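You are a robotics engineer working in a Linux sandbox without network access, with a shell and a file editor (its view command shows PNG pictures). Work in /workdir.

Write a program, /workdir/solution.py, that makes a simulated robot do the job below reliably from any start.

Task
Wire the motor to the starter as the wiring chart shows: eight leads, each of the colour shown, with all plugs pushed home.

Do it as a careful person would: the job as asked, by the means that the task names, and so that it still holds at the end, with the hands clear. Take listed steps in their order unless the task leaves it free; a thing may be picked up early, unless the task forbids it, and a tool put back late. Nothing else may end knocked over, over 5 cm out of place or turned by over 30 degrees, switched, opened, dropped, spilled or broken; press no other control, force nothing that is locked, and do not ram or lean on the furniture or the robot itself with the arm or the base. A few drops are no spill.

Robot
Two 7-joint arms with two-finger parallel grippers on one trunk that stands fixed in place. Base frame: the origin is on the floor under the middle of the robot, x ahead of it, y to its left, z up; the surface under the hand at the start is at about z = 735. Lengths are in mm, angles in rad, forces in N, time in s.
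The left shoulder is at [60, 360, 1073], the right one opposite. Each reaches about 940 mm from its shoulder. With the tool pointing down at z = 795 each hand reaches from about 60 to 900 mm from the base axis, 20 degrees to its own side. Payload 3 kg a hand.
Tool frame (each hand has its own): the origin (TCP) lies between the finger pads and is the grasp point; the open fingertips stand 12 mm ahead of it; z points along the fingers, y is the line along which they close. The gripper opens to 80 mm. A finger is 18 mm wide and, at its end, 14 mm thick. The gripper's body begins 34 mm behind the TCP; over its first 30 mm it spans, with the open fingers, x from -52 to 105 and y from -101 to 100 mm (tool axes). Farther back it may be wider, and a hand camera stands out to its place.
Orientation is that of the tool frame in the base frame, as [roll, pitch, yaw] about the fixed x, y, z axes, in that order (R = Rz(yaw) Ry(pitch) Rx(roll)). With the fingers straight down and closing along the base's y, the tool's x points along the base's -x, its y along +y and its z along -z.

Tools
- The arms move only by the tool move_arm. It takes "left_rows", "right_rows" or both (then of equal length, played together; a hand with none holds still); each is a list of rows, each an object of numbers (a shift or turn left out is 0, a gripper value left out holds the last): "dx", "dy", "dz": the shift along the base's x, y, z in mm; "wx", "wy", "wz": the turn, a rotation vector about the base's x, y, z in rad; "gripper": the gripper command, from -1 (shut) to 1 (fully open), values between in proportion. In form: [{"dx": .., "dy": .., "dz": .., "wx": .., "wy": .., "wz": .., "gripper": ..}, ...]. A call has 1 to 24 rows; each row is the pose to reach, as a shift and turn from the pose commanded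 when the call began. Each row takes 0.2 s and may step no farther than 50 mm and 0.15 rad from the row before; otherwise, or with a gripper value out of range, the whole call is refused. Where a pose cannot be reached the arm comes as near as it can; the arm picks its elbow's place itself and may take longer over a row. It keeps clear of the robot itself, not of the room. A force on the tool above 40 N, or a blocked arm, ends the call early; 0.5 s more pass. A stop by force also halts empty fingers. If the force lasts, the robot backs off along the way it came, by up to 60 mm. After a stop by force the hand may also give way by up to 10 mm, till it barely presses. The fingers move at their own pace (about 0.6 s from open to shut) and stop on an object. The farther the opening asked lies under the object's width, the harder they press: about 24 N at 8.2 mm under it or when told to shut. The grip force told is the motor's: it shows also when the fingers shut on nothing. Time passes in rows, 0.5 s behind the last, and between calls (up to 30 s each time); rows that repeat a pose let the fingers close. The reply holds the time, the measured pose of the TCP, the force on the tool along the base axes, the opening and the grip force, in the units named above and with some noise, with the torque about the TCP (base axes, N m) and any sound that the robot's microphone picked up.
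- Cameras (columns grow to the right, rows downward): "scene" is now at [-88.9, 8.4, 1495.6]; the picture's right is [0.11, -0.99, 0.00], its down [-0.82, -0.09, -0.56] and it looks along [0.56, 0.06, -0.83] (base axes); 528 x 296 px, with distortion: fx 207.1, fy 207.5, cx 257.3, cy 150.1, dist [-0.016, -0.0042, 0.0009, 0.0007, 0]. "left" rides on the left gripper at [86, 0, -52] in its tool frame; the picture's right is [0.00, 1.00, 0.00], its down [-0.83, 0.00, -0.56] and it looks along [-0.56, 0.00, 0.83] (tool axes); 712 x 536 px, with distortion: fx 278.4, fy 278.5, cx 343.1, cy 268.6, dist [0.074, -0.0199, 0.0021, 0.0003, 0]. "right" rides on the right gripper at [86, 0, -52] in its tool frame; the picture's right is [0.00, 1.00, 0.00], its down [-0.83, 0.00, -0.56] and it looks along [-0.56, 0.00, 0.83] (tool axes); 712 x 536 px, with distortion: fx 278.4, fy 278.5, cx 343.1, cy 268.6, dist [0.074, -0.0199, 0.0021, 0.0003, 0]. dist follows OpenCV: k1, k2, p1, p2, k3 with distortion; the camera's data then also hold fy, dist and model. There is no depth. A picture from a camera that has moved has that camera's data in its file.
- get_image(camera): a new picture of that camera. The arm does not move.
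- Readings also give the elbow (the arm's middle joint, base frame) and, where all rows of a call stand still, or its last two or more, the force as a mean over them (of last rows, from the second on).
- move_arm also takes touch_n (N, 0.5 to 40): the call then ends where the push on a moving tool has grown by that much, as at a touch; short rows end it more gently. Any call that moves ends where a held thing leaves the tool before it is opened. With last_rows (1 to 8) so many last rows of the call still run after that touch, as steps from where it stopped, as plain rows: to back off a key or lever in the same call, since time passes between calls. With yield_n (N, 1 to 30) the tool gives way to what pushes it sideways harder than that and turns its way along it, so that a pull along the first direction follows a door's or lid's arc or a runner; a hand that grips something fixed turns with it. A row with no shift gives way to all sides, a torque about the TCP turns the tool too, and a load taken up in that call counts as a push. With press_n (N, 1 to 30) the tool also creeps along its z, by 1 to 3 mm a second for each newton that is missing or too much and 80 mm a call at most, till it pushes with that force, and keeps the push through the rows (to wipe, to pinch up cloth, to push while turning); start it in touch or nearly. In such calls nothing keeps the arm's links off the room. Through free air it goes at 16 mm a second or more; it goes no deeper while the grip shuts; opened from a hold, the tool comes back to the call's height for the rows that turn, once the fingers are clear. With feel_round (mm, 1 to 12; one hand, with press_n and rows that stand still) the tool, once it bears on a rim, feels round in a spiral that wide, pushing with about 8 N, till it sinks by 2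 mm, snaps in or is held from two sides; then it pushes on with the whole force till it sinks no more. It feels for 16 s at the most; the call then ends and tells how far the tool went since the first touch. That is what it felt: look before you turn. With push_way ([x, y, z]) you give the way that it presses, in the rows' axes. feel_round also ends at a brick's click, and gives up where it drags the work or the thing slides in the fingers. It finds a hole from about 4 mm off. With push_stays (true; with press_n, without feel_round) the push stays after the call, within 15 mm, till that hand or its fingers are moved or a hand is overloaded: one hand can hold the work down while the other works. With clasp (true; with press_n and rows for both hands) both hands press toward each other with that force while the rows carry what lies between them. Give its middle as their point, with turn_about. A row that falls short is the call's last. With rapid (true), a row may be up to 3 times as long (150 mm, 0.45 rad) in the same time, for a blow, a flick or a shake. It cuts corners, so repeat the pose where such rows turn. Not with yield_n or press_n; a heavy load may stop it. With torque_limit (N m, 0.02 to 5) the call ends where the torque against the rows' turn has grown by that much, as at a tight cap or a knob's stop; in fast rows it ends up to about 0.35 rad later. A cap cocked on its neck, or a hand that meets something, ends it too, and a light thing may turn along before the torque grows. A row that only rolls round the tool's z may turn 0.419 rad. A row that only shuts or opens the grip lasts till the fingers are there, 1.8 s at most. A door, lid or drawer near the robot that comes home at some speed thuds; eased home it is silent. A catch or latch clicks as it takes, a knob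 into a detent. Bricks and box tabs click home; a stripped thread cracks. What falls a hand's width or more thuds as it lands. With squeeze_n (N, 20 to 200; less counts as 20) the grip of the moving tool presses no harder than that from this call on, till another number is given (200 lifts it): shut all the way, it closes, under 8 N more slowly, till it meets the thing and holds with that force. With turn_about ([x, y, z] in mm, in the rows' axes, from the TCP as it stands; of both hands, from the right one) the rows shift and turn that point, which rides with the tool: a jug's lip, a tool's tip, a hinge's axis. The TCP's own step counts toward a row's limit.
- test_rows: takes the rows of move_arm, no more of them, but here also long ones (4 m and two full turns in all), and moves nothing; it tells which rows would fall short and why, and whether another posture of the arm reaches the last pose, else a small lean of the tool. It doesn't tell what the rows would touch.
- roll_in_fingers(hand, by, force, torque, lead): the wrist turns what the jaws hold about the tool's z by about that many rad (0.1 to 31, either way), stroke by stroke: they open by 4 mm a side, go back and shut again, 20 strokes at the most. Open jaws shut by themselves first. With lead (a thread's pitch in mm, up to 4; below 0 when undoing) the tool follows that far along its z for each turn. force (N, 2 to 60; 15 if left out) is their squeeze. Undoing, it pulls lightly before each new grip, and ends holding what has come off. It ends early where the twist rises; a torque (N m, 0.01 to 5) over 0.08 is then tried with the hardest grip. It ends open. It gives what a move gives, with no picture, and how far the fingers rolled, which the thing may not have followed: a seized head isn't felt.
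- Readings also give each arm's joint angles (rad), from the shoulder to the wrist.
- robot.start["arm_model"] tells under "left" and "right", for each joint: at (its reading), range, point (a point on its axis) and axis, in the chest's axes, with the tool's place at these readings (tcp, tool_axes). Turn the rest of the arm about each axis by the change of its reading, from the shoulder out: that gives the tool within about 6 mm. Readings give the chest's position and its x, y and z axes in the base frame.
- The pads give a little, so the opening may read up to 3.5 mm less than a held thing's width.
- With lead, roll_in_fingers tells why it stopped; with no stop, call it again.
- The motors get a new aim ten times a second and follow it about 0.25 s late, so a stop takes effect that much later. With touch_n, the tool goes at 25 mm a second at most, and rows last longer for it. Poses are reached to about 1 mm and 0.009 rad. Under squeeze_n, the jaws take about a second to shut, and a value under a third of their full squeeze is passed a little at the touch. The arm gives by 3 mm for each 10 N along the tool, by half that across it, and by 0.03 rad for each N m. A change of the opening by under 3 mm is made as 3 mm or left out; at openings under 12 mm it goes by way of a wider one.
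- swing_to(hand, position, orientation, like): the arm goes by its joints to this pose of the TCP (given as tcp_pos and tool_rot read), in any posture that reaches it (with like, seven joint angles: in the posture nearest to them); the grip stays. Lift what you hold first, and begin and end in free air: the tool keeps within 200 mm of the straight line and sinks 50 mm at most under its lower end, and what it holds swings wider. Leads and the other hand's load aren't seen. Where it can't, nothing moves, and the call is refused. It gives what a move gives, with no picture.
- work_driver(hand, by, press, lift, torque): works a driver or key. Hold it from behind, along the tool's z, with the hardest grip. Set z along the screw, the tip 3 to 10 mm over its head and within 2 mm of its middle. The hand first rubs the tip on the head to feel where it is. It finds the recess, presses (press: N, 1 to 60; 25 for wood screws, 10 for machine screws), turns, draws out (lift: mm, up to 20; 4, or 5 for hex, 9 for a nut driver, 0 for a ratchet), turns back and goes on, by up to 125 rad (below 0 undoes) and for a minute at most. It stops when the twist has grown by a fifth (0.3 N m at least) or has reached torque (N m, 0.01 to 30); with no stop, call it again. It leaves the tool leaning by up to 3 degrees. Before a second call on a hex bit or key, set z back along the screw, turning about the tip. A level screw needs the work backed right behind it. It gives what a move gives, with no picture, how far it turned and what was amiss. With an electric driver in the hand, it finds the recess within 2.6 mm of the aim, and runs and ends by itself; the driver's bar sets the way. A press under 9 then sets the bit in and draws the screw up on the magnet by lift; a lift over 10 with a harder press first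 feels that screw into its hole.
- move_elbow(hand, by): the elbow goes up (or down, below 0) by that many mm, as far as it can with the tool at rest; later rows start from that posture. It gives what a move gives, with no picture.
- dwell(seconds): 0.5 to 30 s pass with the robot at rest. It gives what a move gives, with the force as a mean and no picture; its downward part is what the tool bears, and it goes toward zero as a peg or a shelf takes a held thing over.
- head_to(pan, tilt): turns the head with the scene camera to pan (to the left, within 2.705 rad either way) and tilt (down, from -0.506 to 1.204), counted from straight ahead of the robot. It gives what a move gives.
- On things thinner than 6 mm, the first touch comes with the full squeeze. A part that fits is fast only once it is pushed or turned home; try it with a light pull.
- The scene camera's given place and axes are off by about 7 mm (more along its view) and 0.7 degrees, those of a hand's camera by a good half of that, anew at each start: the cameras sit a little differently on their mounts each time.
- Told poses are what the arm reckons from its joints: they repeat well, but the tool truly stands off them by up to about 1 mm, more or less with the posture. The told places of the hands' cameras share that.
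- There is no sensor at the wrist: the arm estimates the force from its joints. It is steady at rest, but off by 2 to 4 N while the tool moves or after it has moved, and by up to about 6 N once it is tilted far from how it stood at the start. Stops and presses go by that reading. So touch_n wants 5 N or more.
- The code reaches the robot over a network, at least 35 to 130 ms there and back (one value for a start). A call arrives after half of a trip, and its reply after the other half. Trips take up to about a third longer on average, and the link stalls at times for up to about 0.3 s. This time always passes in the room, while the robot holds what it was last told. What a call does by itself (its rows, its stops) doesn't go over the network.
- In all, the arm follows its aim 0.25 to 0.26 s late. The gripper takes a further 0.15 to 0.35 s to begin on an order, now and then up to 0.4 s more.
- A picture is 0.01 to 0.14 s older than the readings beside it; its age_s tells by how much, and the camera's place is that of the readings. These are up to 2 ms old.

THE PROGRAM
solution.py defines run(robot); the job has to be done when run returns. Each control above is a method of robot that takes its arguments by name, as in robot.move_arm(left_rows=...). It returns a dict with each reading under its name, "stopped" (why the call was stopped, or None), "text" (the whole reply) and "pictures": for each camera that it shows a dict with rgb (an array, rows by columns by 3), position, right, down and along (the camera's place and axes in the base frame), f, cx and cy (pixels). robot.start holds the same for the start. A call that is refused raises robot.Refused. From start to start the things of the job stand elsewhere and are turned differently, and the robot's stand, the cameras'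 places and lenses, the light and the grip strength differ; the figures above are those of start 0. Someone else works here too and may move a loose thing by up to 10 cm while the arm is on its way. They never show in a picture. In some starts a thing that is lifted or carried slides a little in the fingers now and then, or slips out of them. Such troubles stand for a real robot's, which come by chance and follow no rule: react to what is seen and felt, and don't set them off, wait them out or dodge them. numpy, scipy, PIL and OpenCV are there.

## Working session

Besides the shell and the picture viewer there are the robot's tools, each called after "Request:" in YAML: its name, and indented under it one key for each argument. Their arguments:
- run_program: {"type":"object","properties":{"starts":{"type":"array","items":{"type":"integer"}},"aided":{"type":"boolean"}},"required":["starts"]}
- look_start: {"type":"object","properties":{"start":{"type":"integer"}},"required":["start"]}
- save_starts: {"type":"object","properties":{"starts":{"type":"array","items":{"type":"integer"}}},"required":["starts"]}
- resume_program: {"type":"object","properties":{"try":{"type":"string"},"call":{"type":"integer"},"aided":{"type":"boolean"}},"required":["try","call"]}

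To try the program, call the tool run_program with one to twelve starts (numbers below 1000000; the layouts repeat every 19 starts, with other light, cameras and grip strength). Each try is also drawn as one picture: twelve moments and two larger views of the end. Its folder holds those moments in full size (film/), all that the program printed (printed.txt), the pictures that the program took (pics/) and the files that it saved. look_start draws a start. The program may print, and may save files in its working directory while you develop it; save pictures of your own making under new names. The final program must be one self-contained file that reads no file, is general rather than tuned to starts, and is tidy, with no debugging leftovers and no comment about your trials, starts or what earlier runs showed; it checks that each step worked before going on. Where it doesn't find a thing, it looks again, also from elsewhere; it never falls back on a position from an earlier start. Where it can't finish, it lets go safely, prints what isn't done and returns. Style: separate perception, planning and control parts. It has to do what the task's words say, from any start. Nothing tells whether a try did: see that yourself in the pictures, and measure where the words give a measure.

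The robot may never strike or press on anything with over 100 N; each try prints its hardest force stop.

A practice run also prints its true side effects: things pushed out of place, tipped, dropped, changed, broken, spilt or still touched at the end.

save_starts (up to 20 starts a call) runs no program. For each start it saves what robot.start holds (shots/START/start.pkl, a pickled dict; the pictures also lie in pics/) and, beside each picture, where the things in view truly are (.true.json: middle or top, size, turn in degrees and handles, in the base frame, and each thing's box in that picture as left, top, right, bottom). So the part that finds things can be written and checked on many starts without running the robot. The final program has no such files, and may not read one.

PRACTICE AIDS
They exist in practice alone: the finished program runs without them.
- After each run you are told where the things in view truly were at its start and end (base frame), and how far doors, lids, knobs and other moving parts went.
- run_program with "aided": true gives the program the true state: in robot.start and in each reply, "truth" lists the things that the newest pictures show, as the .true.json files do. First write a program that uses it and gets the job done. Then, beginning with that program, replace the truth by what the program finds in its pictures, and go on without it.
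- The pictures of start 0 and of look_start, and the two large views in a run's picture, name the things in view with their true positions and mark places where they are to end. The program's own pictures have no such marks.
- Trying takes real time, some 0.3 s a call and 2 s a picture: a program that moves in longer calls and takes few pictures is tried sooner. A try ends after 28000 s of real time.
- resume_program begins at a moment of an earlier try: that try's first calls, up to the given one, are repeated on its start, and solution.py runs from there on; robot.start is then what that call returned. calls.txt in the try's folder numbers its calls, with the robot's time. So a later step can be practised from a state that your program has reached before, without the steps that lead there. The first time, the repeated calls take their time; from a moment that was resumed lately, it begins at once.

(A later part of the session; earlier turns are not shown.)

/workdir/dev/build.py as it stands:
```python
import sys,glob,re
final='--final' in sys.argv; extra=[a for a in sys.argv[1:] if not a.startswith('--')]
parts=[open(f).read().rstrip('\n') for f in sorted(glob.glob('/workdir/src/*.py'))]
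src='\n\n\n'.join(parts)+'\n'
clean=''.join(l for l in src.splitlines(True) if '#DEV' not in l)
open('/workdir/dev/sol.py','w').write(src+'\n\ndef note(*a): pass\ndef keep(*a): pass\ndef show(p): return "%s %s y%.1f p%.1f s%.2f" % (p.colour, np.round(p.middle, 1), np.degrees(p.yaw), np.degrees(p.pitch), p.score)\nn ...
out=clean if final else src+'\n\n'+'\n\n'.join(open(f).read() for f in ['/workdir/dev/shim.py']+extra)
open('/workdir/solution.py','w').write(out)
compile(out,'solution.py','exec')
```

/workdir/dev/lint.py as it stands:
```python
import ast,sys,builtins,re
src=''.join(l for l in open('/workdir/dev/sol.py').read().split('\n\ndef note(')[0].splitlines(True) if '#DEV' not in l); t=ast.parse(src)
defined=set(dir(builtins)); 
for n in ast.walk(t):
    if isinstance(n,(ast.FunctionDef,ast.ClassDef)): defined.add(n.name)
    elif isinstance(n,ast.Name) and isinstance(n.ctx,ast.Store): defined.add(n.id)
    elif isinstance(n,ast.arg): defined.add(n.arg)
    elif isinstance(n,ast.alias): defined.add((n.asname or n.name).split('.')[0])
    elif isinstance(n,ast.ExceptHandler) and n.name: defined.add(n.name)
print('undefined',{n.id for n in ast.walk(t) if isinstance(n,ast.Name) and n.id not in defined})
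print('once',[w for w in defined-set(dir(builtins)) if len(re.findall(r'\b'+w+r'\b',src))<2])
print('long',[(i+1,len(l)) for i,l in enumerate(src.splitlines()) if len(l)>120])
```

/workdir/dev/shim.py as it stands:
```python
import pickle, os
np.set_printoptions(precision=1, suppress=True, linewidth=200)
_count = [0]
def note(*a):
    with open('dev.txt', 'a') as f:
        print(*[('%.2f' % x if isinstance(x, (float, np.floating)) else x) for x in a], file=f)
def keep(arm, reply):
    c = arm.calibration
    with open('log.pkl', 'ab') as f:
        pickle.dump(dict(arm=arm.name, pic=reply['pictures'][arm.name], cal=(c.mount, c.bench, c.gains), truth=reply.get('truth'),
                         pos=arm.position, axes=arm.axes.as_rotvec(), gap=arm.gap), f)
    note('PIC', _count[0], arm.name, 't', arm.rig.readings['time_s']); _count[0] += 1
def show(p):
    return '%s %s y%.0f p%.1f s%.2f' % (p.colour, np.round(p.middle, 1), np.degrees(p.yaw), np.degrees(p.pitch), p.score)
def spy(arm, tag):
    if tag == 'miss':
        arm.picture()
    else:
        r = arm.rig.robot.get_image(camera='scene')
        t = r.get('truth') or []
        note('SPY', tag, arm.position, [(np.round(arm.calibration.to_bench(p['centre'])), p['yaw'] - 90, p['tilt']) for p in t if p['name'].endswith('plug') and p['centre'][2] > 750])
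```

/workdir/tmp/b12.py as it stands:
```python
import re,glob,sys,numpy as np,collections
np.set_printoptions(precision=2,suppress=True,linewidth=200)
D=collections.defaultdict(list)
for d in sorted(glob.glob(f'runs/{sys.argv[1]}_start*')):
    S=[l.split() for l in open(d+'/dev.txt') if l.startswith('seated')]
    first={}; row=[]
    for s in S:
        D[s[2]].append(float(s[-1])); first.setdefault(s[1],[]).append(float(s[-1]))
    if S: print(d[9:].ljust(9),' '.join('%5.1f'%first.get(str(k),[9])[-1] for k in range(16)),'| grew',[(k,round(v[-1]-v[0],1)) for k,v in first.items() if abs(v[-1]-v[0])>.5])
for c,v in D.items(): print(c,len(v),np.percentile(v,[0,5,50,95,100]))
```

Request:
run_program:
  starts: [112,113,114,115,116,117,118,119,120,121,122,123]

```text
start 112: the program ran to its end; ended at 1369 s after 957 calls; force stops 0; side effects: none; picture: runs/039_start112/film.png
truly, at the start (base frame, mm): red patch lead middle [454.0, 317.0, 738.0]; red plug middle [574.0, 316.0, 741.0], turned 72.0 degrees; red plug middle [552.0, 247.0, 741.0], turned 72.0 degrees; yellow patch lead middle [446.0, -471.0, 738.0]; yellow plug middle [520.0, -377.0, 741.0], turned 124.0 degrees; yellow plug middle [560.0, -437.0, 741.0], turned 124.0 degrees; blue patch lead middle [431.0, 164.0, 738.0]; blue plug middle [545.0, 197.0, 741.0], turned 88.0 degrees; blue plug middle [543.0, 125.0, 741.0], turned 88.0 degrees; yellow patch lead middle [445.0, 59.0, 738.0]; yellow plug middle [563.0, 81.0, 741.0], turned 83.0 degrees; yellow plug middle [554.0, 9.0, 741.0], turned 83.0 degrees; blue patch lead middle [437.0, -188.0, 738.0]; blue plug middle [545.0, -137.0, 741.0], turned 98.0 degrees; blue plug middle [555.0, -208.0, 741.0], turned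 98.0 degrees; red patch lead middle [420.0, -279.0, 738.0]
truly, at the end (base frame, mm): red patch lead middle [518.0, 95.0, 752.0]; red plug middle [609.0, 222.0, 769.0], turned 91.0 degrees; red plug middle [611.0, -31.0, 769.0], turned 89.0 degrees; yellow patch lead middle [526.0, -8.0, 758.0]; yellow plug middle [610.0, 132.0, 769.0], turned 91.0 degrees; yellow plug middle [610.0, -151.0, 769.0], turned 89.0 degrees; blue patch lead middle [519.0, 36.0, 750.0]; blue plug middle [609.0, 162.0, 769.0], turned 91.0 degrees; blue plug middle [611.0, -91.0, 769.0], turned 89.0 degrees; yellow patch lead middle [520.0, 66.0, 748.0]; yellow plug middle [609.0, 192.0, 769.0], turned 90.0 degrees; yellow plug middle [611.0, -61.0, 769.0], turned 89.0 degrees; blue patch lead middle [528.0, -40.0, 750.0]; blue plug middle [610.0, 102.0, 769.0], turned 91.0 degrees; blue plug middle [610.0, -181.0, 769.0], turned 89.0 degrees; red patch lead middle [507.0, -25.0, 750.0]
All eight leads are wired as the chart shows, with all plugs home.

start 113: the program ran to its end; ended at 1281 s after 966 calls; force stops 0; side effects: none; picture: runs/039_start113/film.png
truly, at the start (base frame, mm): red patch lead middle [465.0, 352.0, 738.0]; red plug middle [582.0, 372.0, 741.0], turned 83.0 degrees; red plug middle [573.0, 301.0, 741.0], turned 83.0 degrees; yellow patch lead middle [467.0, -284.0, 738.0]; yellow plug middle [581.0, -250.0, 741.0], turned 89.0 degrees; yellow plug middle [580.0, -322.0, 741.0], turned 89.0 degrees; blue patch lead middle [461.0, 189.0, 738.0]; blue plug middle [580.0, 242.0, 741.0], turned 105.0 degrees; blue plug middle [568.0, 162.0, 741.0], turned 94.0 degrees; yellow patch lead middle [448.0, 94.0, 737.0]; yellow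 plug middle [556.0, 120.0, 741.0], turned 83.0 degrees; yellow plug middle [567.0, 51.0, 741.0], turned 83.0 degrees; blue patch lead middle [429.0, -69.0, 739.0]; blue plug middle [548.0, -85.0, 741.0], turned 63.0 degrees; blue plug middle [514.0, -154.0, 741.0], turned 64.0 degrees; red patch lead middle [465.0, -150.0, 738.0]
truly, at the end (base frame, mm): red patch lead middle [568.0, 143.0, 750.0]; red plug middle [662.0, 19.0, 769.0], turned 89.0 degrees; yellow patch lead middle [567.0, 112.0, 754.0]; yellow plug middle [660.0, 239.0, 769.0], turned 93.0 degrees; yellow plug middle [661.0, -11.0, 769.0], turned 89.0 degrees; blue patch lead middle [578.0, 10.0, 751.0]; blue plug middle [663.0, 150.0, 769.0], turned 93.0 degrees; blue plug middle [660.0, -131.0, 769.0], turned 89.0 degrees; yellow patch lead middle [577.0, 39.0, 752.0]; yellow plug middle [662.0, 179.0, 769.0], turned 93.0 degrees; yellow plug middle [660.0, -101.0, 769.0], turned 89.0 degrees; blue patch lead middle [568.0, 82.0, 753.0]; blue plug middle [661.0, 209.0, 769.0], turned 93.0 degrees; blue plug middle [661.0, -41.0, 769.0], turned 89.0 degrees; red patch lead middle [559.0, 24.0, 751.0]; red plug middle [665.0, 120.0, 769.0], turned 92.0 degrees
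All eight leads are wired as the chart shows, with all plugs home.

start 114: the program ran to its end; ended at 1242 s after 945 calls; force stops 0; side effects: none; picture: runs/039_start114/film.png
truly, at the start (base frame, mm): red patch lead middle [355.0, 338.0, 739.0]; red plug middle [467.0, 382.0, 741.0], turned 94.0 degrees; red plug middle [471.0, 310.0, 741.0], turned 94.0 degrees; yellow patch lead middle [289.0, -204.0, 733.0]; yellow plug middle [395.0, -148.0, 741.0], turned 100.0 degrees; yellow plug middle [407.0, -219.0, 741.0], turned 100.0 degrees; blue patch lead middle [392.0, 290.0, 738.0]; blue plug middle [498.0, 344.0, 741.0], turned 99.0 degrees; blue plug middle [510.0, 273.0, 741.0], turned 99.0 degrees; yellow patch lead middle [374.0, 180.0, 738.0]; yellow plug middle [484.0, 227.0, 741.0], turned 96.0 degrees; yellow plug middle [491.0, 156.0, 741.0], turned 96.0 degrees; blue patch lead middle [323.0, -6.0, 737.0]; blue plug middle [410.0, 78.0, 741.0], turned 116.0 degrees; blue plug middle [440.0, 12.0, 741.0], turned 116.0 degrees; red patch lead middle [401.0, -122.0, 738.0]
truly, at the end (base frame, mm): red patch lead middle [468.0, 245.0, 751.0]; red plug middle [559.0, 372.0, 769.0], turned 91.0 degrees; red plug middle [560.0, 119.0, 769.0], turned 89.0 degrees; yellow patch lead middle [477.0, 140.0, 753.0]; yellow plug middle [560.0, 282.0, 769.0], turned 90.0 degrees; yellow plug middle [560.0, -1.0, 769.0], turned 89.0 degrees; blue patch lead middle [469.0, 186.0, 749.0]; blue plug middle [560.0, 312.0, 769.0], turned 91.0 degrees; blue plug middle [560.0, 59.0, 769.0], turned 89.0 degrees; yellow patch lead middle [468.0, 215.0, 751.0]; yellow plug middle [559.0, 342.0, 769.0], turned 91.0 degrees; yellow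 plug middle [560.0, 89.0, 769.0], turned 89.0 degrees; blue patch lead middle [476.0, 110.0, 757.0]; blue plug middle [560.0, 252.0, 769.0], turned 91.0 degrees; blue plug middle [560.0, -31.0, 769.0], turned 90.0 degrees; red patch lead middle [457.0, 125.0, 750.0]
All eight leads are wired as the chart shows, with all plugs home.

start 115: the program ran to its end; ended at 1248 s after 928 calls; force stops 0; side effects: none; picture: runs/039_start115/film.png
truly, at the start (base frame, mm): red patch lead middle [443.0, 394.0, 738.0]; red plug middle [573.0, 386.0, 741.0], turned 72.0 degrees; red plug middle [508.0, 291.0, 741.0], turned 52.0 degrees; yellow patch lead middle [406.0, -271.0, 736.0]; yellow plug middle [524.0, -249.0, 741.0], turned 83.0 degrees; yellow plug middle [515.0, -320.0, 741.0], turned 83.0 degrees; blue patch lead middle [514.0, 311.0, 738.0]; blue plug middle [628.0, 347.0, 741.0], turned 90.0 degrees; blue plug middle [627.0, 275.0, 741.0], turned 90.0 degrees; yellow patch lead middle [461.0, 200.0, 738.0]; yellow plug middle [576.0, 233.0, 741.0], turned 88.0 degrees; yellow plug middle [574.0, 161.0, 741.0], turned 88.0 degrees; blue patch lead middle [429.0, -80.0, 738.0]; blue plug middle [500.0, 15.0, 741.0], turned 124.0 degrees; blue plug middle [543.0, -44.0, 741.0], turned 127.0 degrees; red patch lead middle [449.0, -91.0, 739.0]
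truly, at the end (base frame, mm): red patch lead middle [569.0, 245.0, 750.0]; red plug middle [661.0, 119.0, 769.0], turned 89.0 degrees; yellow patch lead middle [576.0, 139.0, 757.0]; yellow plug middle [660.0, -2.0, 769.0], turned 90.0 degrees; blue patch lead middle [569.0, 186.0, 749.0]; blue plug middle [660.0, 59.0, 769.0], turned 89.0 degrees; yellow patch lead middle [568.0, 216.0, 751.0]; yellow plug middle [660.0, 89.0, 769.0], turned 89.0 degrees; blue patch lead middle [577.0, 111.0, 755.0]; blue plug middle [660.0, 252.0, 769.0], turned 90.0 degrees; blue plug middle [660.0, -31.0, 769.0], turned 89.0 degrees; red patch lead middle [557.0, 124.0, 749.0]; red plug middle [660.0, 222.0, 769.0], turned 90.0 degrees; red plug middle [660.0, 28.0, 769.0], turned 89.0 degrees; green patch lead middle [568.0, 67.0, 752.0]; green plug middle [660.0, 192.0, 769.0], turned 90.0 degrees
All eight leads are wired as the chart shows, with all plugs home.

start 116: the program ran to its end; ended at 1208 s after 933 calls; force stops 0; side effects: none; picture: runs/039_start116/film.png
truly, at the start (base frame, mm): red patch lead middle [392.0, 282.0, 738.0]; red plug middle [512.0, 303.0, 741.0], turned 82.0 degrees; red plug middle [497.0, 232.0, 741.0], turned 87.0 degrees; yellow patch lead middle [400.0, -410.0, 738.0]; yellow plug middle [513.0, -370.0, 741.0], turned 92.0 degrees; yellow plug middle [515.0, -442.0, 741.0], turned 92.0 degrees; blue patch lead middle [414.0, 161.0, 738.0]; blue plug middle [527.0, 197.0, 741.0], turned 90.0 degrees; blue plug middle [527.0, 125.0, 741.0], turned 90.0 degrees; yellow patch lead middle [329.0, 112.0, 738.0]; yellow plug middle [439.0, 161.0, 741.0], turned 100.0 degrees; yellow plug middle [445.0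, 91.0, 741.0], turned 97.0 degrees; blue patch lead middle [370.0, -183.0, 738.0]; blue plug middle [481.0, -138.0, 741.0], turned 94.0 degrees; blue plug middle [487.0, -210.0, 741.0], turned 94.0 degrees; red patch lead middle [381.0, -297.0, 738.0]
truly, at the end (base frame, mm): red patch lead middle [468.0, 96.0, 755.0]; red plug middle [559.0, 222.0, 769.0], turned 90.0 degrees; red plug middle [561.0, -31.0, 769.0], turned 89.0 degrees; yellow patch lead middle [469.0, 64.0, 752.0]; yellow plug middle [559.0, 192.0, 769.0], turned 91.0 degrees; yellow plug middle [561.0, -61.0, 769.0], turned 89.0 degrees; blue patch lead middle [470.0, 37.0, 748.0]; blue plug middle [560.0, 162.0, 769.0], turned 90.0 degrees; blue plug middle [561.0, -91.0, 769.0], turned 89.0 degrees; yellow patch lead middle [478.0, -11.0, 752.0]; yellow plug middle [560.0, 132.0, 769.0], turned 91.0 degrees; yellow plug middle [560.0, -151.0, 769.0], turned 89.0 degrees; blue patch lead middle [478.0, -40.0, 750.0]; blue plug middle [560.0, 102.0, 769.0], turned 90.0 degrees; blue plug middle [560.0, -181.0, 769.0], turned 89.0 degrees; red patch lead middle [457.0, -24.0, 750.0]
All eight leads are wired as the chart shows, with all plugs home.

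start 117: the program ran to its end; ended at 1208 s after 931 calls; force stops 0; side effects: none; picture: runs/039_start117/film.png
truly, at the start (base frame, mm): red patch lead middle [340.0, 338.0, 738.0]; red plug middle [453.0, 374.0, 741.0], turned 90.0 degrees; red plug middle [454.0, 302.0, 741.0], turned 90.0 degrees; yellow patch lead middle [319.0, -261.0, 738.0]; yellow plug middle [437.0, -246.0, 741.0], turned 80.0 degrees; yellow plug middle [424.0, -317.0, 741.0], turned 80.0 degrees; blue patch lead middle [342.0, 233.0, 738.0]; blue plug middle [461.0, 242.0, 741.0], turned 77.0 degrees; blue plug middle [444.0, 172.0, 741.0], turned 77.0 degrees; yellow patch lead middle [350.0, 82.0, 738.0]; yellow plug middle [460.0, 128.0, 741.0], turned 95.0 degrees; yellow plug middle [467.0, 57.0, 741.0], turned 95.0 degrees; blue patch lead middle [327.0, -131.0, 738.0]; blue plug middle [439.0, -91.0, 741.0], turned 92.0 degrees; blue plug middle [443.0, -163.0, 741.0], turned 92.0 degrees; red patch lead middle [327.0, -147.0, 738.0]
truly, at the end (base frame, mm): red patch lead middle [419.0, 146.0, 750.0]; red plug middle [512.0, 19.0, 769.0], turned 89.0 degrees; yellow patch lead middle [427.0, 40.0, 753.0]; yellow plug middle [510.0, 181.0, 769.0], turned 91.0 degrees; yellow plug middle [510.0, -101.0, 769.0], turned 89.0 degrees; blue patch lead middle [419.0, 86.0, 751.0]; blue plug middle [510.0, 211.0, 769.0], turned 91.0 degrees; blue plug middle [511.0, -41.0, 769.0], turned 89.0 degrees; yellow patch lead middle [419.0, 116.0, 749.0]; yellow plug middle [510.0, 241.0, 769.0], turned 91.0 degrees; yellow plug middle [511.0, -11.0, 769.0], turned 89.0 degrees; blue patch lead middle [427.0, 11.0, 752.0]; blue plug middle [511.0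, 151.0, 769.0], turned 91.0 degrees; blue plug middle [510.0, -131.0, 769.0], turned 88.0 degrees; red patch lead middle [407.0, 26.0, 751.0]; red plug middle [511.0, 121.0, 769.0], turned 91.0 degrees
All eight leads are wired as the chart shows, with all plugs home.

start 118: the program ran to its end; ended at 1208 s after 944 calls; force stops 0; side effects: none; picture: runs/039_start118/film.png
truly, at the start (base frame, mm): red patch lead middle [338.0, 341.0, 739.0]; red plug middle [450.0, 383.0, 741.0], turned 93.0 degrees; red plug middle [454.0, 311.0, 741.0], turned 93.0 degrees; yellow patch lead middle [360.0, -268.0, 738.0]; yellow plug middle [478.0, -246.0, 741.0], turned 83.0 degrees; yellow plug middle [469.0, -318.0, 741.0], turned 83.0 degrees; blue patch lead middle [386.0, 306.0, 738.0]; blue plug middle [501.0, 340.0, 741.0], turned 89.0 degrees; blue plug middle [499.0, 268.0, 741.0], turned 89.0 degrees; yellow patch lead middle [390.0, 170.0, 738.0]; yellow plug middle [492.0, 232.0, 741.0], turned 103.0 degrees; yellow plug middle [509.0, 162.0, 741.0], turned 103.0 degrees; blue patch lead middle [377.0, -42.0, 738.0]; blue plug middle [491.0, -7.0, 741.0], turned 89.0 degrees; blue plug middle [490.0, -79.0, 741.0], turned 89.0 degrees; red patch lead middle [290.0, -151.0, 733.0]
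truly, at the end (base frame, mm): red patch lead middle [457.0, 126.0, 749.0]; red plug middle [560.0, 222.0, 769.0], turned 90.0 degrees; red plug middle [560.0, 29.0, 769.0], turned 89.0 degrees; yellow patch lead middle [476.0, 140.0, 759.0]; yellow plug middle [560.0, -1.0, 769.0], turned 90.0 degrees; blue patch lead middle [478.0, 110.0, 751.0]; blue plug middle [559.0, 252.0, 769.0], turned 91.0 degrees; blue plug middle [560.0, -31.0, 769.0], turned 89.0 degrees; yellow patch lead middle [468.0, 215.0, 750.0]; yellow plug middle [560.0, 89.0, 769.0], turned 89.0 degrees; blue patch lead middle [469.0, 186.0, 750.0]; blue plug middle [560.0, 59.0, 769.0], turned 89.0 degrees; red patch lead middle [471.0, 249.0, 754.0]; red plug middle [561.0, 119.0, 769.0], turned 90.0 degrees; green patch lead middle [468.0, 67.0, 751.0]; green plug middle [560.0, 192.0, 769.0], turned 90.0 degrees
All eight leads are wired as the chart shows, with all plugs home.

start 119: the program ran to its end; ended at 1391 s after 1005 calls; force stops 0; side effects: none; picture: runs/039_start119/film.png
truly, at the start (base frame, mm): red patch lead middle [453.0, 351.0, 739.0]; red plug middle [555.0, 410.0, 741.0], turned 105.0 degrees; red plug middle [571.0, 353.0, 741.0], turned 106.0 degrees; yellow patch lead middle [451.0, -337.0, 738.0]; yellow plug middle [560.0, -287.0, 741.0], turned 97.0 degrees; yellow plug middle [569.0, -359.0, 741.0], turned 97.0 degrees; blue patch lead middle [436.0, 273.0, 739.0]; blue plug middle [548.0, 289.0, 741.0], turned 78.0 degrees; blue plug middle [550.0, 232.0, 741.0], turned 87.0 degrees; yellow patch lead middle [432.0, 133.0, 738.0]; yellow plug middle [546.0, 169.0, 741.0], turned 90.0 degrees; yellow plug middle [546.0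, 97.0, 741.0], turned 90.0 degrees; blue patch lead middle [386.0, -32.0, 739.0]; blue plug middle [503.0, -51.0, 741.0], turned 60.0 degrees; blue plug middle [470.0, -119.0, 741.0], turned 65.0 degrees; red patch lead middle [465.0, -115.0, 738.0]
truly, at the end (base frame, mm): red patch lead middle [520.0, 199.0, 753.0]; red plug middle [611.0, 69.0, 769.0], turned -91.0 degrees; yellow patch lead middle [526.0, 90.0, 757.0]; yellow plug middle [610.0, -51.0, 769.0], turned 89.0 degrees; blue patch lead middle [527.0, 61.0, 754.0]; blue plug middle [610.0, 202.0, 769.0], turned 91.0 degrees; blue plug middle [610.0, -81.0, 769.0], turned 89.0 degrees; yellow patch lead middle [519.0, 166.0, 751.0]; yellow plug middle [611.0, 39.0, 769.0], turned 89.0 degrees; blue patch lead middle [518.0, 136.0, 755.0]; blue plug middle [611.0, 9.0, 769.0], turned -91.0 degrees; red patch lead middle [508.0, 77.0, 747.0]; red plug middle [610.0, 172.0, 769.0], turned 90.0 degrees; red plug middle [611.0, -21.0, 769.0], turned 89.0 degrees; green patch lead middle [517.0, 17.0, 753.0]; green plug middle [610.0, 142.0, 769.0], turned 90.0 degrees
Trying again: a blue plug left the fingers.
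All eight leads are wired as the chart shows, with all plugs home.

start 120: the program ran to its end; ended at 1168 s after 901 calls; force stops 0; side effects: none; picture: runs/039_start120/film.png
truly, at the start (base frame, mm): red patch lead middle [428.0, 308.0, 738.0]; red plug middle [548.0, 311.0, 741.0], turned 74.0 degrees; red plug middle [528.0, 242.0, 741.0], turned 74.0 degrees; yellow patch lead middle [430.0, -465.0, 738.0]; yellow plug middle [512.0, -378.0, 741.0], turned 119.0 degrees; yellow plug middle [547.0, -441.0, 741.0], turned 119.0 degrees; blue patch lead middle [459.0, 172.0, 738.0]; blue plug middle [574.0, 205.0, 741.0], turned 88.0 degrees; blue plug middle [572.0, 133.0, 741.0], turned 88.0 degrees; yellow patch lead middle [444.0, 45.0, 738.0]; yellow plug middle [553.0, 93.0, 741.0], turned 96.0 degrees; yellow plug middle [561.0, 21.0, 741.0], turned 96.0 degrees; blue patch lead middle [391.0, -164.0, 737.0]; blue plug middle [505.0, -129.0, 741.0], turned 90.0 degrees; blue plug middle [505.0, -200.0, 741.0], turned 90.0 degrees; red patch lead middle [372.0, -299.0, 737.0]
truly, at the end (base frame, mm): red patch lead middle [519.0, 96.0, 750.0]; red plug middle [609.0, 222.0, 769.0], turned 90.0 degrees; red plug middle [611.0, -31.0, 769.0], turned 89.0 degrees; yellow patch lead middle [526.0, -10.0, 758.0]; yellow plug middle [610.0, 132.0, 769.0], turned 90.0 degrees; yellow plug middle [610.0, -151.0, 769.0], turned 90.0 degrees; blue patch lead middle [518.0, 37.0, 752.0]; blue plug middle [609.0, 162.0, 769.0], turned 90.0 degrees; blue plug middle [610.0, -91.0, 769.0], turned 89.0 degrees; yellow patch lead middle [519.0, 66.0, 749.0]; yellow plug middle [609.0, 192.0, 769.0], turned 90.0 degrees; yellow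 plug middle [610.0, -61.0, 769.0], turned 89.0 degrees; blue patch lead middle [528.0, -39.0, 751.0]; blue plug middle [610.0, 102.0, 769.0], turned 90.0 degrees; blue plug middle [610.0, -181.0, 769.0], turned 89.0 degrees; red patch lead middle [507.0, -25.0, 750.0]
All eight leads are wired as the chart shows, with all plugs home.

start 121: the program ran to its end; ended at 1237 s after 958 calls; force stops 0; side effects: none; picture: runs/039_start121/film.png
truly, at the start (base frame, mm): red patch lead middle [455.0, 182.0, 738.0]; red plug middle [564.0, 234.0, 741.0], turned 99.0 degrees; red plug middle [572.0, 162.0, 741.0], turned 98.0 degrees; yellow patch lead middle [388.0, -453.0, 737.0]; yellow plug middle [499.0, -409.0, 741.0], turned 94.0 degrees; yellow plug middle [504.0, -481.0, 741.0], turned 94.0 degrees; blue patch lead middle [453.0, 165.0, 738.0]; blue plug middle [578.0, 199.0, 741.0], turned 89.0 degrees; blue plug middle [554.0, 127.0, 741.0], turned 97.0 degrees; yellow patch lead middle [365.0, 130.0, 739.0]; yellow plug middle [483.0, 162.0, 741.0], turned 95.0 degrees; yellow plug middle [474.0, 84.0, 741.0], turned 84.0 degrees; blue patch lead middle [366.0, -211.0, 736.0]; blue plug middle [469.0, -150.0, 741.0], turned 103.0 degrees; blue plug middle [485.0, -220.0, 741.0], turned 103.0 degrees; red patch lead middle [464.0, -295.0, 738.0]
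truly, at the end (base frame, mm): red patch lead middle [518.0, 94.0, 752.0]; red plug middle [609.0, 222.0, 769.0], turned 91.0 degrees; red plug middle [610.0, -31.0, 769.0], turned 90.0 degrees; yellow patch lead middle [527.0, -10.0, 754.0]; yellow plug middle [610.0, 132.0, 769.0], turned 90.0 degrees; yellow plug middle [610.0, -151.0, 769.0], turned 89.0 degrees; blue patch lead middle [518.0, 35.0, 751.0]; blue plug middle [610.0, 162.0, 769.0], turned 91.0 degrees; blue plug middle [610.0, -92.0, 769.0], turned 90.0 degrees; yellow patch lead middle [518.0, 66.0, 753.0]; yellow plug middle [609.0, 192.0, 769.0], turned 90.0 degrees; yellow plug middle [610.0, -61.0, 769.0], turned 90.0 degrees; blue patch lead middle [526.0, -39.0, 757.0]; blue plug middle [610.0, 102.0, 769.0], turned 90.0 degrees; blue plug middle [610.0, -182.0, 769.0], turned 90.0 degrees; red patch lead middle [508.0, -26.0, 748.0]
All eight leads are wired as the chart shows, with all plugs home.

start 122: the program ran to its end; ended at 1235 s after 910 calls; force stops 0; side effects: none; picture: runs/039_start122/film.png
truly, at the start (base frame, mm): red patch lead middle [487.0, 349.0, 738.0]; red plug middle [602.0, 384.0, 741.0], turned 89.0 degrees; red plug middle [601.0, 312.0, 741.0], turned 89.0 degrees; yellow patch lead middle [457.0, -234.0, 737.0]; yellow plug middle [575.0, -214.0, 741.0], turned 82.0 degrees; yellow plug middle [565.0, -285.0, 741.0], turned 82.0 degrees; blue patch lead middle [514.0, 310.0, 738.0]; blue plug middle [627.0, 347.0, 741.0], turned 90.0 degrees; blue plug middle [627.0, 275.0, 741.0], turned 90.0 degrees; yellow patch lead middle [473.0, 202.0, 738.0]; yellow plug middle [586.0, 242.0, 741.0], turned 92.0 degrees; yellow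 plug middle [588.0, 170.0, 741.0], turned 92.0 degrees; blue patch lead middle [421.0, 57.0, 738.0]; blue plug middle [540.0, 67.0, 741.0], turned 78.0 degrees; blue plug middle [523.0, -3.0, 741.0], turned 77.0 degrees; red patch lead middle [447.0, -74.0, 737.0]
truly, at the end (base frame, mm): red patch lead middle [568.0, 244.0, 751.0]; red plug middle [661.0, 118.0, 769.0], turned 89.0 degrees; yellow patch lead middle [576.0, 140.0, 756.0]; yellow plug middle [660.0, -2.0, 769.0], turned 89.0 degrees; blue patch lead middle [578.0, 110.0, 751.0]; blue plug middle [660.0, 251.0, 769.0], turned 91.0 degrees; blue plug middle [660.0, -32.0, 769.0], turned 89.0 degrees; yellow patch lead middle [569.0, 215.0, 751.0]; yellow plug middle [660.0, 88.0, 769.0], turned 89.0 degrees; blue patch lead middle [567.0, 184.0, 754.0]; blue plug middle [660.0, 58.0, 769.0], turned 89.0 degrees; red patch lead middle [557.0, 125.0, 750.0]; red plug middle [660.0, 222.0, 769.0], turned 90.0 degrees; red plug middle [660.0, 28.0, 769.0], turned 90.0 degrees; green patch lead middle [568.0, 65.0, 751.0]; green plug middle [660.0, 191.0, 769.0], turned 91.0 degrees
All eight leads are wired as the chart shows, with all plugs home.

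start 123: the program ran to its end; ended at 1501 s after 1089 calls; force stops 0; side effects: none; picture: runs/039_start123/film.png
truly, at the start (base frame, mm): red patch lead middle [348.0, 339.0, 737.0]; red plug middle [467.0, 349.0, 741.0], turned 77.0 degrees; red plug middle [451.0, 278.0, 741.0], turned 77.0 degrees; yellow patch lead middle [308.0, -323.0, 736.0]; yellow plug middle [427.0, -330.0, 741.0], turned 69.0 degrees; yellow plug middle [401.0, -397.0, 741.0], turned 69.0 degrees; blue patch lead middle [397.0, 210.0, 738.0]; blue plug middle [513.0, 240.0, 741.0], turned 87.0 degrees; blue plug middle [509.0, 168.0, 741.0], turned 87.0 degrees; yellow patch lead middle [350.0, 74.0, 738.0]; yellow plug middle [454.0, 122.0, 741.0], turned 97.0 degrees; yellow plug middle [473.0, 52.0, 741.0], turned 92.0 degrees; blue patch lead middle [330.0, -113.0, 737.0]; blue plug middle [450.0, -114.0, 741.0], turned 72.0 degrees; blue plug middle [428.0, -182.0, 741.0], turned 72.0 degrees; red patch lead middle [377.0, -269.0, 738.0]
truly, at the end (base frame, mm): red patch lead middle [469.0, 147.0, 750.0]; red plug middle [561.0, 19.0, 769.0], turned 89.0 degrees; yellow patch lead middle [476.0, 41.0, 756.0]; yellow plug middle [560.0, 182.0, 769.0], turned 91.0 degrees; yellow plug middle [560.0, -101.0, 769.0], turned 89.0 degrees; blue patch lead middle [469.0, 86.0, 750.0]; blue plug middle [560.0, 212.0, 769.0], turned 91.0 degrees; blue plug middle [561.0, -41.0, 769.0], turned 89.0 degrees; yellow patch lead middle [468.0, 116.0, 752.0]; yellow plug middle [559.0, 242.0, 769.0], turned 91.0 degrees; yellow plug middle [561.0, -11.0, 769.0], turned 89.0 degrees; blue patch lead middle [476.0, 10.0, 758.0]; blue plug middle [560.0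, 152.0, 769.0], turned 90.0 degrees; blue plug middle [560.0, -131.0, 769.0], turned 89.0 degrees; red patch lead middle [460.0, 39.0, 750.0]; red plug middle [560.0, 122.0, 769.0], turned 91.0 degrees
Trying again: a green plug left the fingers.
Trying again: a green plug left the fingers.
All eight leads are wired as the chart shows, with all plugs home.
```

```bash
cd /workdir; python3 tmp/b12.py 039 | head -12; grep -l LEAN runs/039_*/dev.txt; for s in 119 123; do echo == $s; grep -B9 "^MISHAP" runs/039_start$s/dev.txt | grep -v "^PIC" | sed -E 's/ q \[\[.*//; s/array//g' | cut -c1-150; done; grep -h "heard\|thud" runs/039_start1{19,23}/dev.txt | grep -c thud
```

```text
start112    0.5   0.6   0.4   0.5   0.3   0.2   0.4   0.5   0.1   0.2   0.1   0.2   0.3   0.3   0.3  -0.1 | grew []
start113    0.0   0.1   0.3  -0.3   0.4  -0.0   0.4  -0.3   0.5   0.1   0.4   0.1   0.0   0.3   0.2   0.2 | grew [('3', -3.9), ('2', -3.8)]
start114    0.0  -0.1   0.3   0.1   0.2   0.1   0.1  -0.1   0.0  -0.2   0.2   0.0   0.0   0.1  -0.2  -0.0 | grew []
start115    0.2   0.1   0.1   0.1   0.2  -0.1   0.0  -0.4  -0.1   0.1   0.0   0.1  -0.1  -0.3  -0.2  -0.2 | grew []
start116   -0.2  -0.1   0.1   0.0   0.2  -0.1  -0.1   0.1  -0.3  -0.1  -0.0  -0.2  -0.0  -0.0  -0.3  -0.1 | grew []
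start117    0.1  -0.1   0.0  -0.1  -0.0  -0.1  -0.2  -0.1  -0.2   0.2   0.0   0.1   0.1   0.3   0.1  -0.0 | grew []
start118   -0.2   0.1   0.3  -0.1   0.2   0.2   0.1   0.1  -0.1   0.0   0.2   0.0  -0.0  -0.1  -0.1  -0.4 | grew []
start119    0.1   0.1   0.1  -0.1   0.1   0.1  -0.0   0.0   0.3  -0.1   0.1  -0.2  -0.4  -0.1   0.1   0.0 | grew []
start120   -0.2  -0.1  -0.0  -0.1   0.1  -0.0   0.1  -0.4  -0.1  -0.1  -0.1  -0.2   0.0  -0.1  -0.4  -0.4 | grew []
start121   -0.0   0.1   0.3  -0.1   0.3   0.1   0.1  -0.1  -0.1   0.2   0.3   0.2  -0.1   0.4   0.2  -0.2 | grew []
start122   -0.1  -0.1   0.0  -0.0  -0.0  -0.3  -0.1  -0.2  -0.4  -0.1  -0.1  -0.2   0.1   0.0   0.1  -0.4 | grew []
start123    0.3   0.1   0.2  -0.1   0.2  -0.0   0.1   0.6   0.3   0.0   0.4   0.1  -0.2   0.4  -0.1   0.3 | grew [('6', -1.7)]
== 119
close blue [-154.1 -207.6    6. ] y-24 p-0.0 s0.75 crowd 0.00 back 3.00 lean -0.00
move ['right_rows'] [([-156.7, -206.9,   33.8])]  0 {} 185.00
move ['right_rows'] [([-157. , -206.6,   15.1])]  0 {'touch_n': 8} 186.40
down 0.00 [-0.2 -0.2  0.9]
move ['right_rows'] [([-157. , -206.5,   15.2])]  0 {} 188.00
shut 10.80 25.20
move ['right_rows'] [([-157.5, -205.7,   45. ])]  0 {} 189.10
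move ['right_rows'] [([-134.9, -181.2,  171.3])] stopped in row 6 (right hand): the held thing left the tool; the commanded pose is now the heard: thu
MISHAP a blue plug left the fingers
== 123
move ['left_rows'] [([-163.6,   35. ,   74.5])]  0 {} 923.20
close green [-193.6   48.7    6. ] y92 p-0.0 s0.72 crowd 0.04 back 3.00 lean -0.00
move ['left_rows'] [([-193.1,   46.2,   37. ])]  0 {} 925.70
move ['left_rows'] [([-193.2,   45.3,   17.1])]  0 {'touch_n': 8} 927.10
down 0.00 [ 0.2 -0.4  0.3]
move ['left_rows'] [([-193.3,   45.2,   17.2])]  0 {} 928.80
shut 10.60 27.00
move ['left_rows'] [([-193.9,   44.7,  101.1])] stopped in row 6 (left hand): the held thing left the tool; the commanded pose is now the  0 {} 930.70
MISHAP a green plug left the fingers
--
close green [-176.2   38.6    6. ] y83 p-0.0 s0.73 crowd 0.02 back 3.00 lean -0.00
move ['left_rows'] [([-176.4,   36.4,   33.9])]  0 {} 967.00
move ['left_rows'] [([-176.2,   35. ,   34.2])]  0 {} 967.90
move ['left_rows'] [([-176.8,   34.8,   15.3])]  0 {'touch_n': 8} 969.30
down 0.00 [-0.3 -0.8  1.1]
move ['left_rows'] [([-176.5,   35. ,   15.4])]  0 {} 970.90
shut 10.60 27.30
move ['left_rows'] [([-177.9,   36. ,  103.7])]  0 {} 972.80
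move ['left_rows'] [([-174.4,   35.8,  104. ])] stopped in row 1 (left hand): the held thing left the tool; the commanded pose is now the  0 {} 973.40
MISHAP a green plug left the fingers
1
```

```bash
cd /workdir && python3 dev/build.py --final && python3 dev/lint.py && grep -nE "note\(|keep\(|show\(|DEV|truth|open\(|pickle|start [0-9]|trial" solution.py; wc solution.py; sed -n '/perception: pictures\|^# -.*perception/,/^class Box/p' solution.py | sed -n 1,226p
```

```text
undefined set()
once []
long []
 1579  8843 75762 solution.py
# ----------------------------------------------------------------------------- perception: cameras

@dataclass
class Calibration:
    """How one arm sees the world: its camera's mounting error and where it finds the bench."""
    mount: np.ndarray = field(default_factory=lambda: np.zeros(6))
    bench: np.ndarray = field(default_factory=lambda: np.array([0.0, 0.0, TABLE_HEIGHT, 0.0]))
    gains: np.ndarray = field(default_factory=lambda: np.ones(3))

    @property
    def turn(self):
        return Rotation.from_rotvec([0, 0, self.bench[3]])

    def to_bench(self, point):
        return self.turn.apply(np.asarray(point, float) - self.bench[:3], inverse=True)

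    def to_base(self, point):
        return self.turn.apply(np.asarray(point, float)) + self.bench[:3]


class View:
    """A picture with its camera placed in the bench frame."""

    def __init__(self, picture, calibration):
        told = np.array([picture["right"], picture["down"], picture["along"]], float)
        axes = Rotation.from_rotvec(calibration.mount[3:]).as_matrix().T @ told
        self.axes = axes @ calibration.turn.as_matrix()
        self.origin = calibration.to_bench(picture["position"] + calibration.mount[:3] @ told)
        self.focal = np.array([picture["f"], picture.get("fy", picture["f"])], float)
        self.centre = np.array([picture["cx"], picture["cy"]], float)
        self.distortion = np.asarray(picture.get("dist", np.zeros(5)), float)
        self.picture = picture
        self.gains = calibration.gains
        self._layers = {}

    def project(self, points):
        """Pixel places of points; those out of the lens's field land far outside the picture."""
        q = (np.asarray(points) - self.origin) @ self.axes.T
        depth = np.maximum(q[..., 2], 1e-3)
        x, y = q[..., 0] / depth, q[..., 1] / depth
        r2 = np.minimum(x * x + y * y, 3.5)
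        k1, k2, p1, p2, k3 = self.distortion
        radial = 1 + r2 * (k1 + r2 * (k2 + r2 * k3))
        x, y = np.clip(x, -3, 3), np.clip(y, -3, 3)
        u = x * radial + 2 * p1 * x * y + p2 * (r2 + 2 * x * x)
        v = y * radial + p1 * (r2 + 2 * y * y) + 2 * p2 * x * y
        return np.stack([u, v], axis=-1) * self.focal + self.centre

    def shows(self, points, margin=3):
        pixels = self.project(points)
        size = np.array(self.picture["rgb"].shape[1::-1])
        return np.all((pixels > margin) & (pixels < size - 1 - margin), axis=-1)

    def shows_past_fingers(self, points):
        """Whether points lie in that part of the picture which the fingers never cover."""
        return self.shows(points) & (self.project(points)[..., 1] < self.centre[1] + 0.28 * self.focal[1])

    def layer(self, name):
        """The white-balanced picture ("rgb"), its brightness ("grey", "light") or one colour's strength."""
        if name not in self._layers:
            if name == "rgb":
                made = self.picture["rgb"].astype(np.float32) * self.gains.astype(np.float32)
            elif name == "grey":
                made = self.layer("rgb").mean(axis=2)
            elif name == "light":
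                made = 6.0 * np.log(brightest(self.layer("rgb")) + 15)
            else:
                made = colour_strength(self.layer("rgb"), name)
            self._layers[name] = made
        return self._layers[name]

    def dim_to(self, other, name):
        """Lowers a layer to its values in another picture, so that what rides with the camera stands out."""
        self._layers[name] = np.minimum(self.layer(name), other.layer(name))

    def sample(self, name, pixels):
        return interpolate(self.layer(name), pixels, borderMode=cv2.BORDER_REPLICATE)

    def rectify(self, name, corner, right, down, size, step):
        """The layer as it lies on a plane, from corner on over size (width, height)."""
        return self.sample(name, self.project(plane_grid(corner, right, down, size, step)))


def interpolate(image, pixels, **border):
    """The image's values at pixel places (column, row) of any shape."""
    grid = np.asarray(pixels, np.float32).reshape(-1, pixels.shape[-2], 2)
    values = cv2.remap(image.astype(np.float32, copy=False), grid, None, cv2.INTER_LINEAR, **border)
    return values.reshape(pixels.shape[:-1] + image.shape[2:])


def brightest(rgb):
    return np.maximum(np.maximum(rgb[..., 0], rgb[..., 1]), rgb[..., 2])


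def dimmest(rgb):
    return np.minimum(np.minimum(rgb[..., 0], rgb[..., 1]), rgb[..., 2])


def colour_excess(rgb, colour):
    """How much more of a lead's colour a pixel has than grey; for white, how much light of all kinds."""
    red, green, blue = np.moveaxis(rgb, -1, 0)
    if colour == "red":
        return 1.6 * (red - 1.25 * green)
    if colour == "yellow":
        return 2.0 * (np.minimum(red, green) - blue)
    if colour == "blue":
        return 2.0 * (blue - np.maximum(red, green))
    if colour == "green":
        return 2.4 * (green - np.maximum(red, blue))
    return dimmest(rgb)


def colour_strength(rgb, colour):
    """A measure that is about 1 higher on a lead of this colour than on the table, in any light."""
    if colour == "white":
        return 3.0 * np.log(dimmest(rgb) + 15)
    return np.maximum(colour_excess(rgb, colour), 0) / (brightest(rgb) + 20)


def plane_grid(corner, right, down, size, step):
    across, along = (np.arange(0, length + step / 2, step, dtype=np.float32) for length in size)
    return corner + across[None, :, None] * right + along[:, None, None] * down


def best_match(picture, template, least, mask=None):
    """The (column, row) at which the template fits into the picture, or None if it fits nowhere."""
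    match = np.nan_to_num(cv2.matchTemplate(picture, template, cv2.TM_CCOEFF_NORMED, mask=mask), posinf=0, neginf=0)
    _, top, _, (column, row) = cv2.minMaxLoc(match)
    if top < least or not (0 < row < match.shape[0] - 1 and 0 < column < match.shape[1] - 1):
        return None
    before, _, after = np.array([match[row, column - 1:column + 2], match[row - 1:row + 2, column]]).T
    return [column, row] + 0.5 * (before - after) / np.minimum(before - 2 * top + after, -1e-9)


# ----------------------------------------------------------------------------- perception: sockets

def ring_template(step):
    """A socket's black ring on the light front, and the mask that leaves out its hole."""
    offsets = np.arange(-RING_WINDOW, RING_WINDOW + step / 2, step)
    radius = np.hypot(*np.meshgrid(offsets, offsets)).astype(np.float32)
    return np.clip(radius - RING_RADIUS + 0.5, 0, 1), ((radius > 3.8) & (radius < RING_WINDOW)).astype(np.float32)


def find_socket_rows(view):
    """For motor and starter, the rough frame (x, y, z, yaw) in which it stands as in SOCKETS; else None."""
    template, _ = ring_template(1.0)
    places = np.array([[(x, y, SOCKET_HEIGHT) for y in range(700, -500, -1)] for x in range(350, 950, 2)])
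    size = (places.shape[1] - 1 + 2 * RING_WINDOW, 2 * RING_WINDOW)
    strips = (view.rectify("grey", first + RING_WINDOW * (Y + Z), -Y, -Z, size, 1.0) for first in places[:, 0])
    likeness = np.vstack([cv2.matchTemplate(strip, template, cv2.TM_CCOEFF_NORMED) for strip in strips])
    rings = cv2.dilate(np.maximum(likeness - 0.4, 0) * view.shows(places), np.ones((1, 3)))
    totals, yaws = np.zeros((2, *rings.shape))
    for yaw, scale in product(np.radians(np.arange(-30, 31, 2)), np.linspace(0.92, 1.08, 9)):
        total = sum(np.roll(rings, (round(y * np.sin(yaw) / 2), round(y * np.cos(yaw))), axis=(0, 1))
                    for y in scale * (SOCKET_Y[:8] - SOCKET_Y[:8].mean()))
        yaws[total > totals] = yaw
        totals = np.maximum(totals, total)
    rows = []
    for _ in range(2):
        row, column = np.unravel_index(totals.argmax(), totals.shape)
        if totals[row, column] < 2.5:
            return None
        rows.append((column, places[row, column], yaws[row, column]))
        totals[:, max(column - 220, 0):column + 220] = 0
    return [np.append(middle - hand_axes(yaw).apply(SOCKETS[sockets].mean(axis=0)), yaw)
            for sockets, (_, middle, yaw) in zip(BOXES, sorted(rows, key=lambda found: found[0]))]


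def bench_frame(frames):
    """One frame for boxes that stand out of line: as the squarer one is turned, as deep as the rear one."""
    frames = np.array(frames)
    yaw = min(frames[:, 3], key=abs)
    middle = frames[:, :3].mean(axis=0)
    return np.append(middle + np.max((frames[:, :3] - middle) @ heading(yaw)) * heading(yaw), yaw)


def measure_ring(view, place, reach):
    """Where, within reach of this place on a box's front, a socket's black ring is seen; else None."""
    step, span = 0.25, RING_WINDOW + reach
    if not view.shows(place, margin=15):
        return None
    template, mask = ring_template(step)
    front = view.rectify("grey", place + span * (Y + Z), -Y, -Z, (2 * span, 2 * span), step)
    found = best_match(front, template, 0.86, mask)
    return None if found is None else place - (found * step - reach) @ [Y, Z]


def calibrate(pictures, frames, own):
    """Fits the camera's mounting and both boxes' frames to the rings in pictures of one box, the own one.

    Gives the calibration in that box's frame, or None if the fit is bad.
    """
    def unpack(p):
        return [Calibration(p[:6], np.array([x, y, p[6], yaw])) for x, y, yaw in p[7:].reshape(2, 3)]

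    guess = np.concatenate([np.zeros(6), [TABLE_HEIGHT], np.array(frames)[:, [0, 1, 3]].ravel()])
    spread = np.array([6.0, 6, 6, 0.015, 0.015, 0.015, 3, 50, 50, 0.1, 50, 50, 0.1])
    fitted = guess
    for reach in (13, 8, 4):
        seen = []
        for picture, box in product(pictures, range(2)):
            view = View(picture, unpack(fitted)[box])
            rings = {s: ring for s in BOXES[box] if (ring := measure_ring(view, SOCKETS[s], reach)) is not None}
            if rings:
                seen.append((picture, box, list(rings), view.project(np.array(list(rings.values())))))

        def misfit(p):
            errors = [(View(picture, unpack(p)[box]).project(SOCKETS[sockets]) - pixels).ravel()
                      for picture, box, sockets, pixels in seen]
            return np.concatenate([0.3 * (p - guess) / spread] + errors)

        result = least_squares(misfit, fitted, loss="soft_l1", f_scale=0.4, x_scale=spread)
        fitted = result.x
    found = [socket for _, _, sockets, _ in seen for socket in sockets]
    close = np.sum(np.abs(result.fun[len(guess):]) < 1.0) / 2
    good = close > max(0.9 * len(found), 4 * len(pictures)) and set(found) >= set(BOXES[own])
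    return unpack(fitted)[own] if good else None


def white_balance(view, sockets):
    """Channel gains that make a box's light grey front neutral."""
    front = view.rectify("rgb", SOCKETS[sockets[0]] - 12 * Z, -Y, -Z, (210, 12), 2.0) / view.gains
    colour = np.median(front.reshape(-1, 3), axis=0)
    return colour.mean() / colour
```

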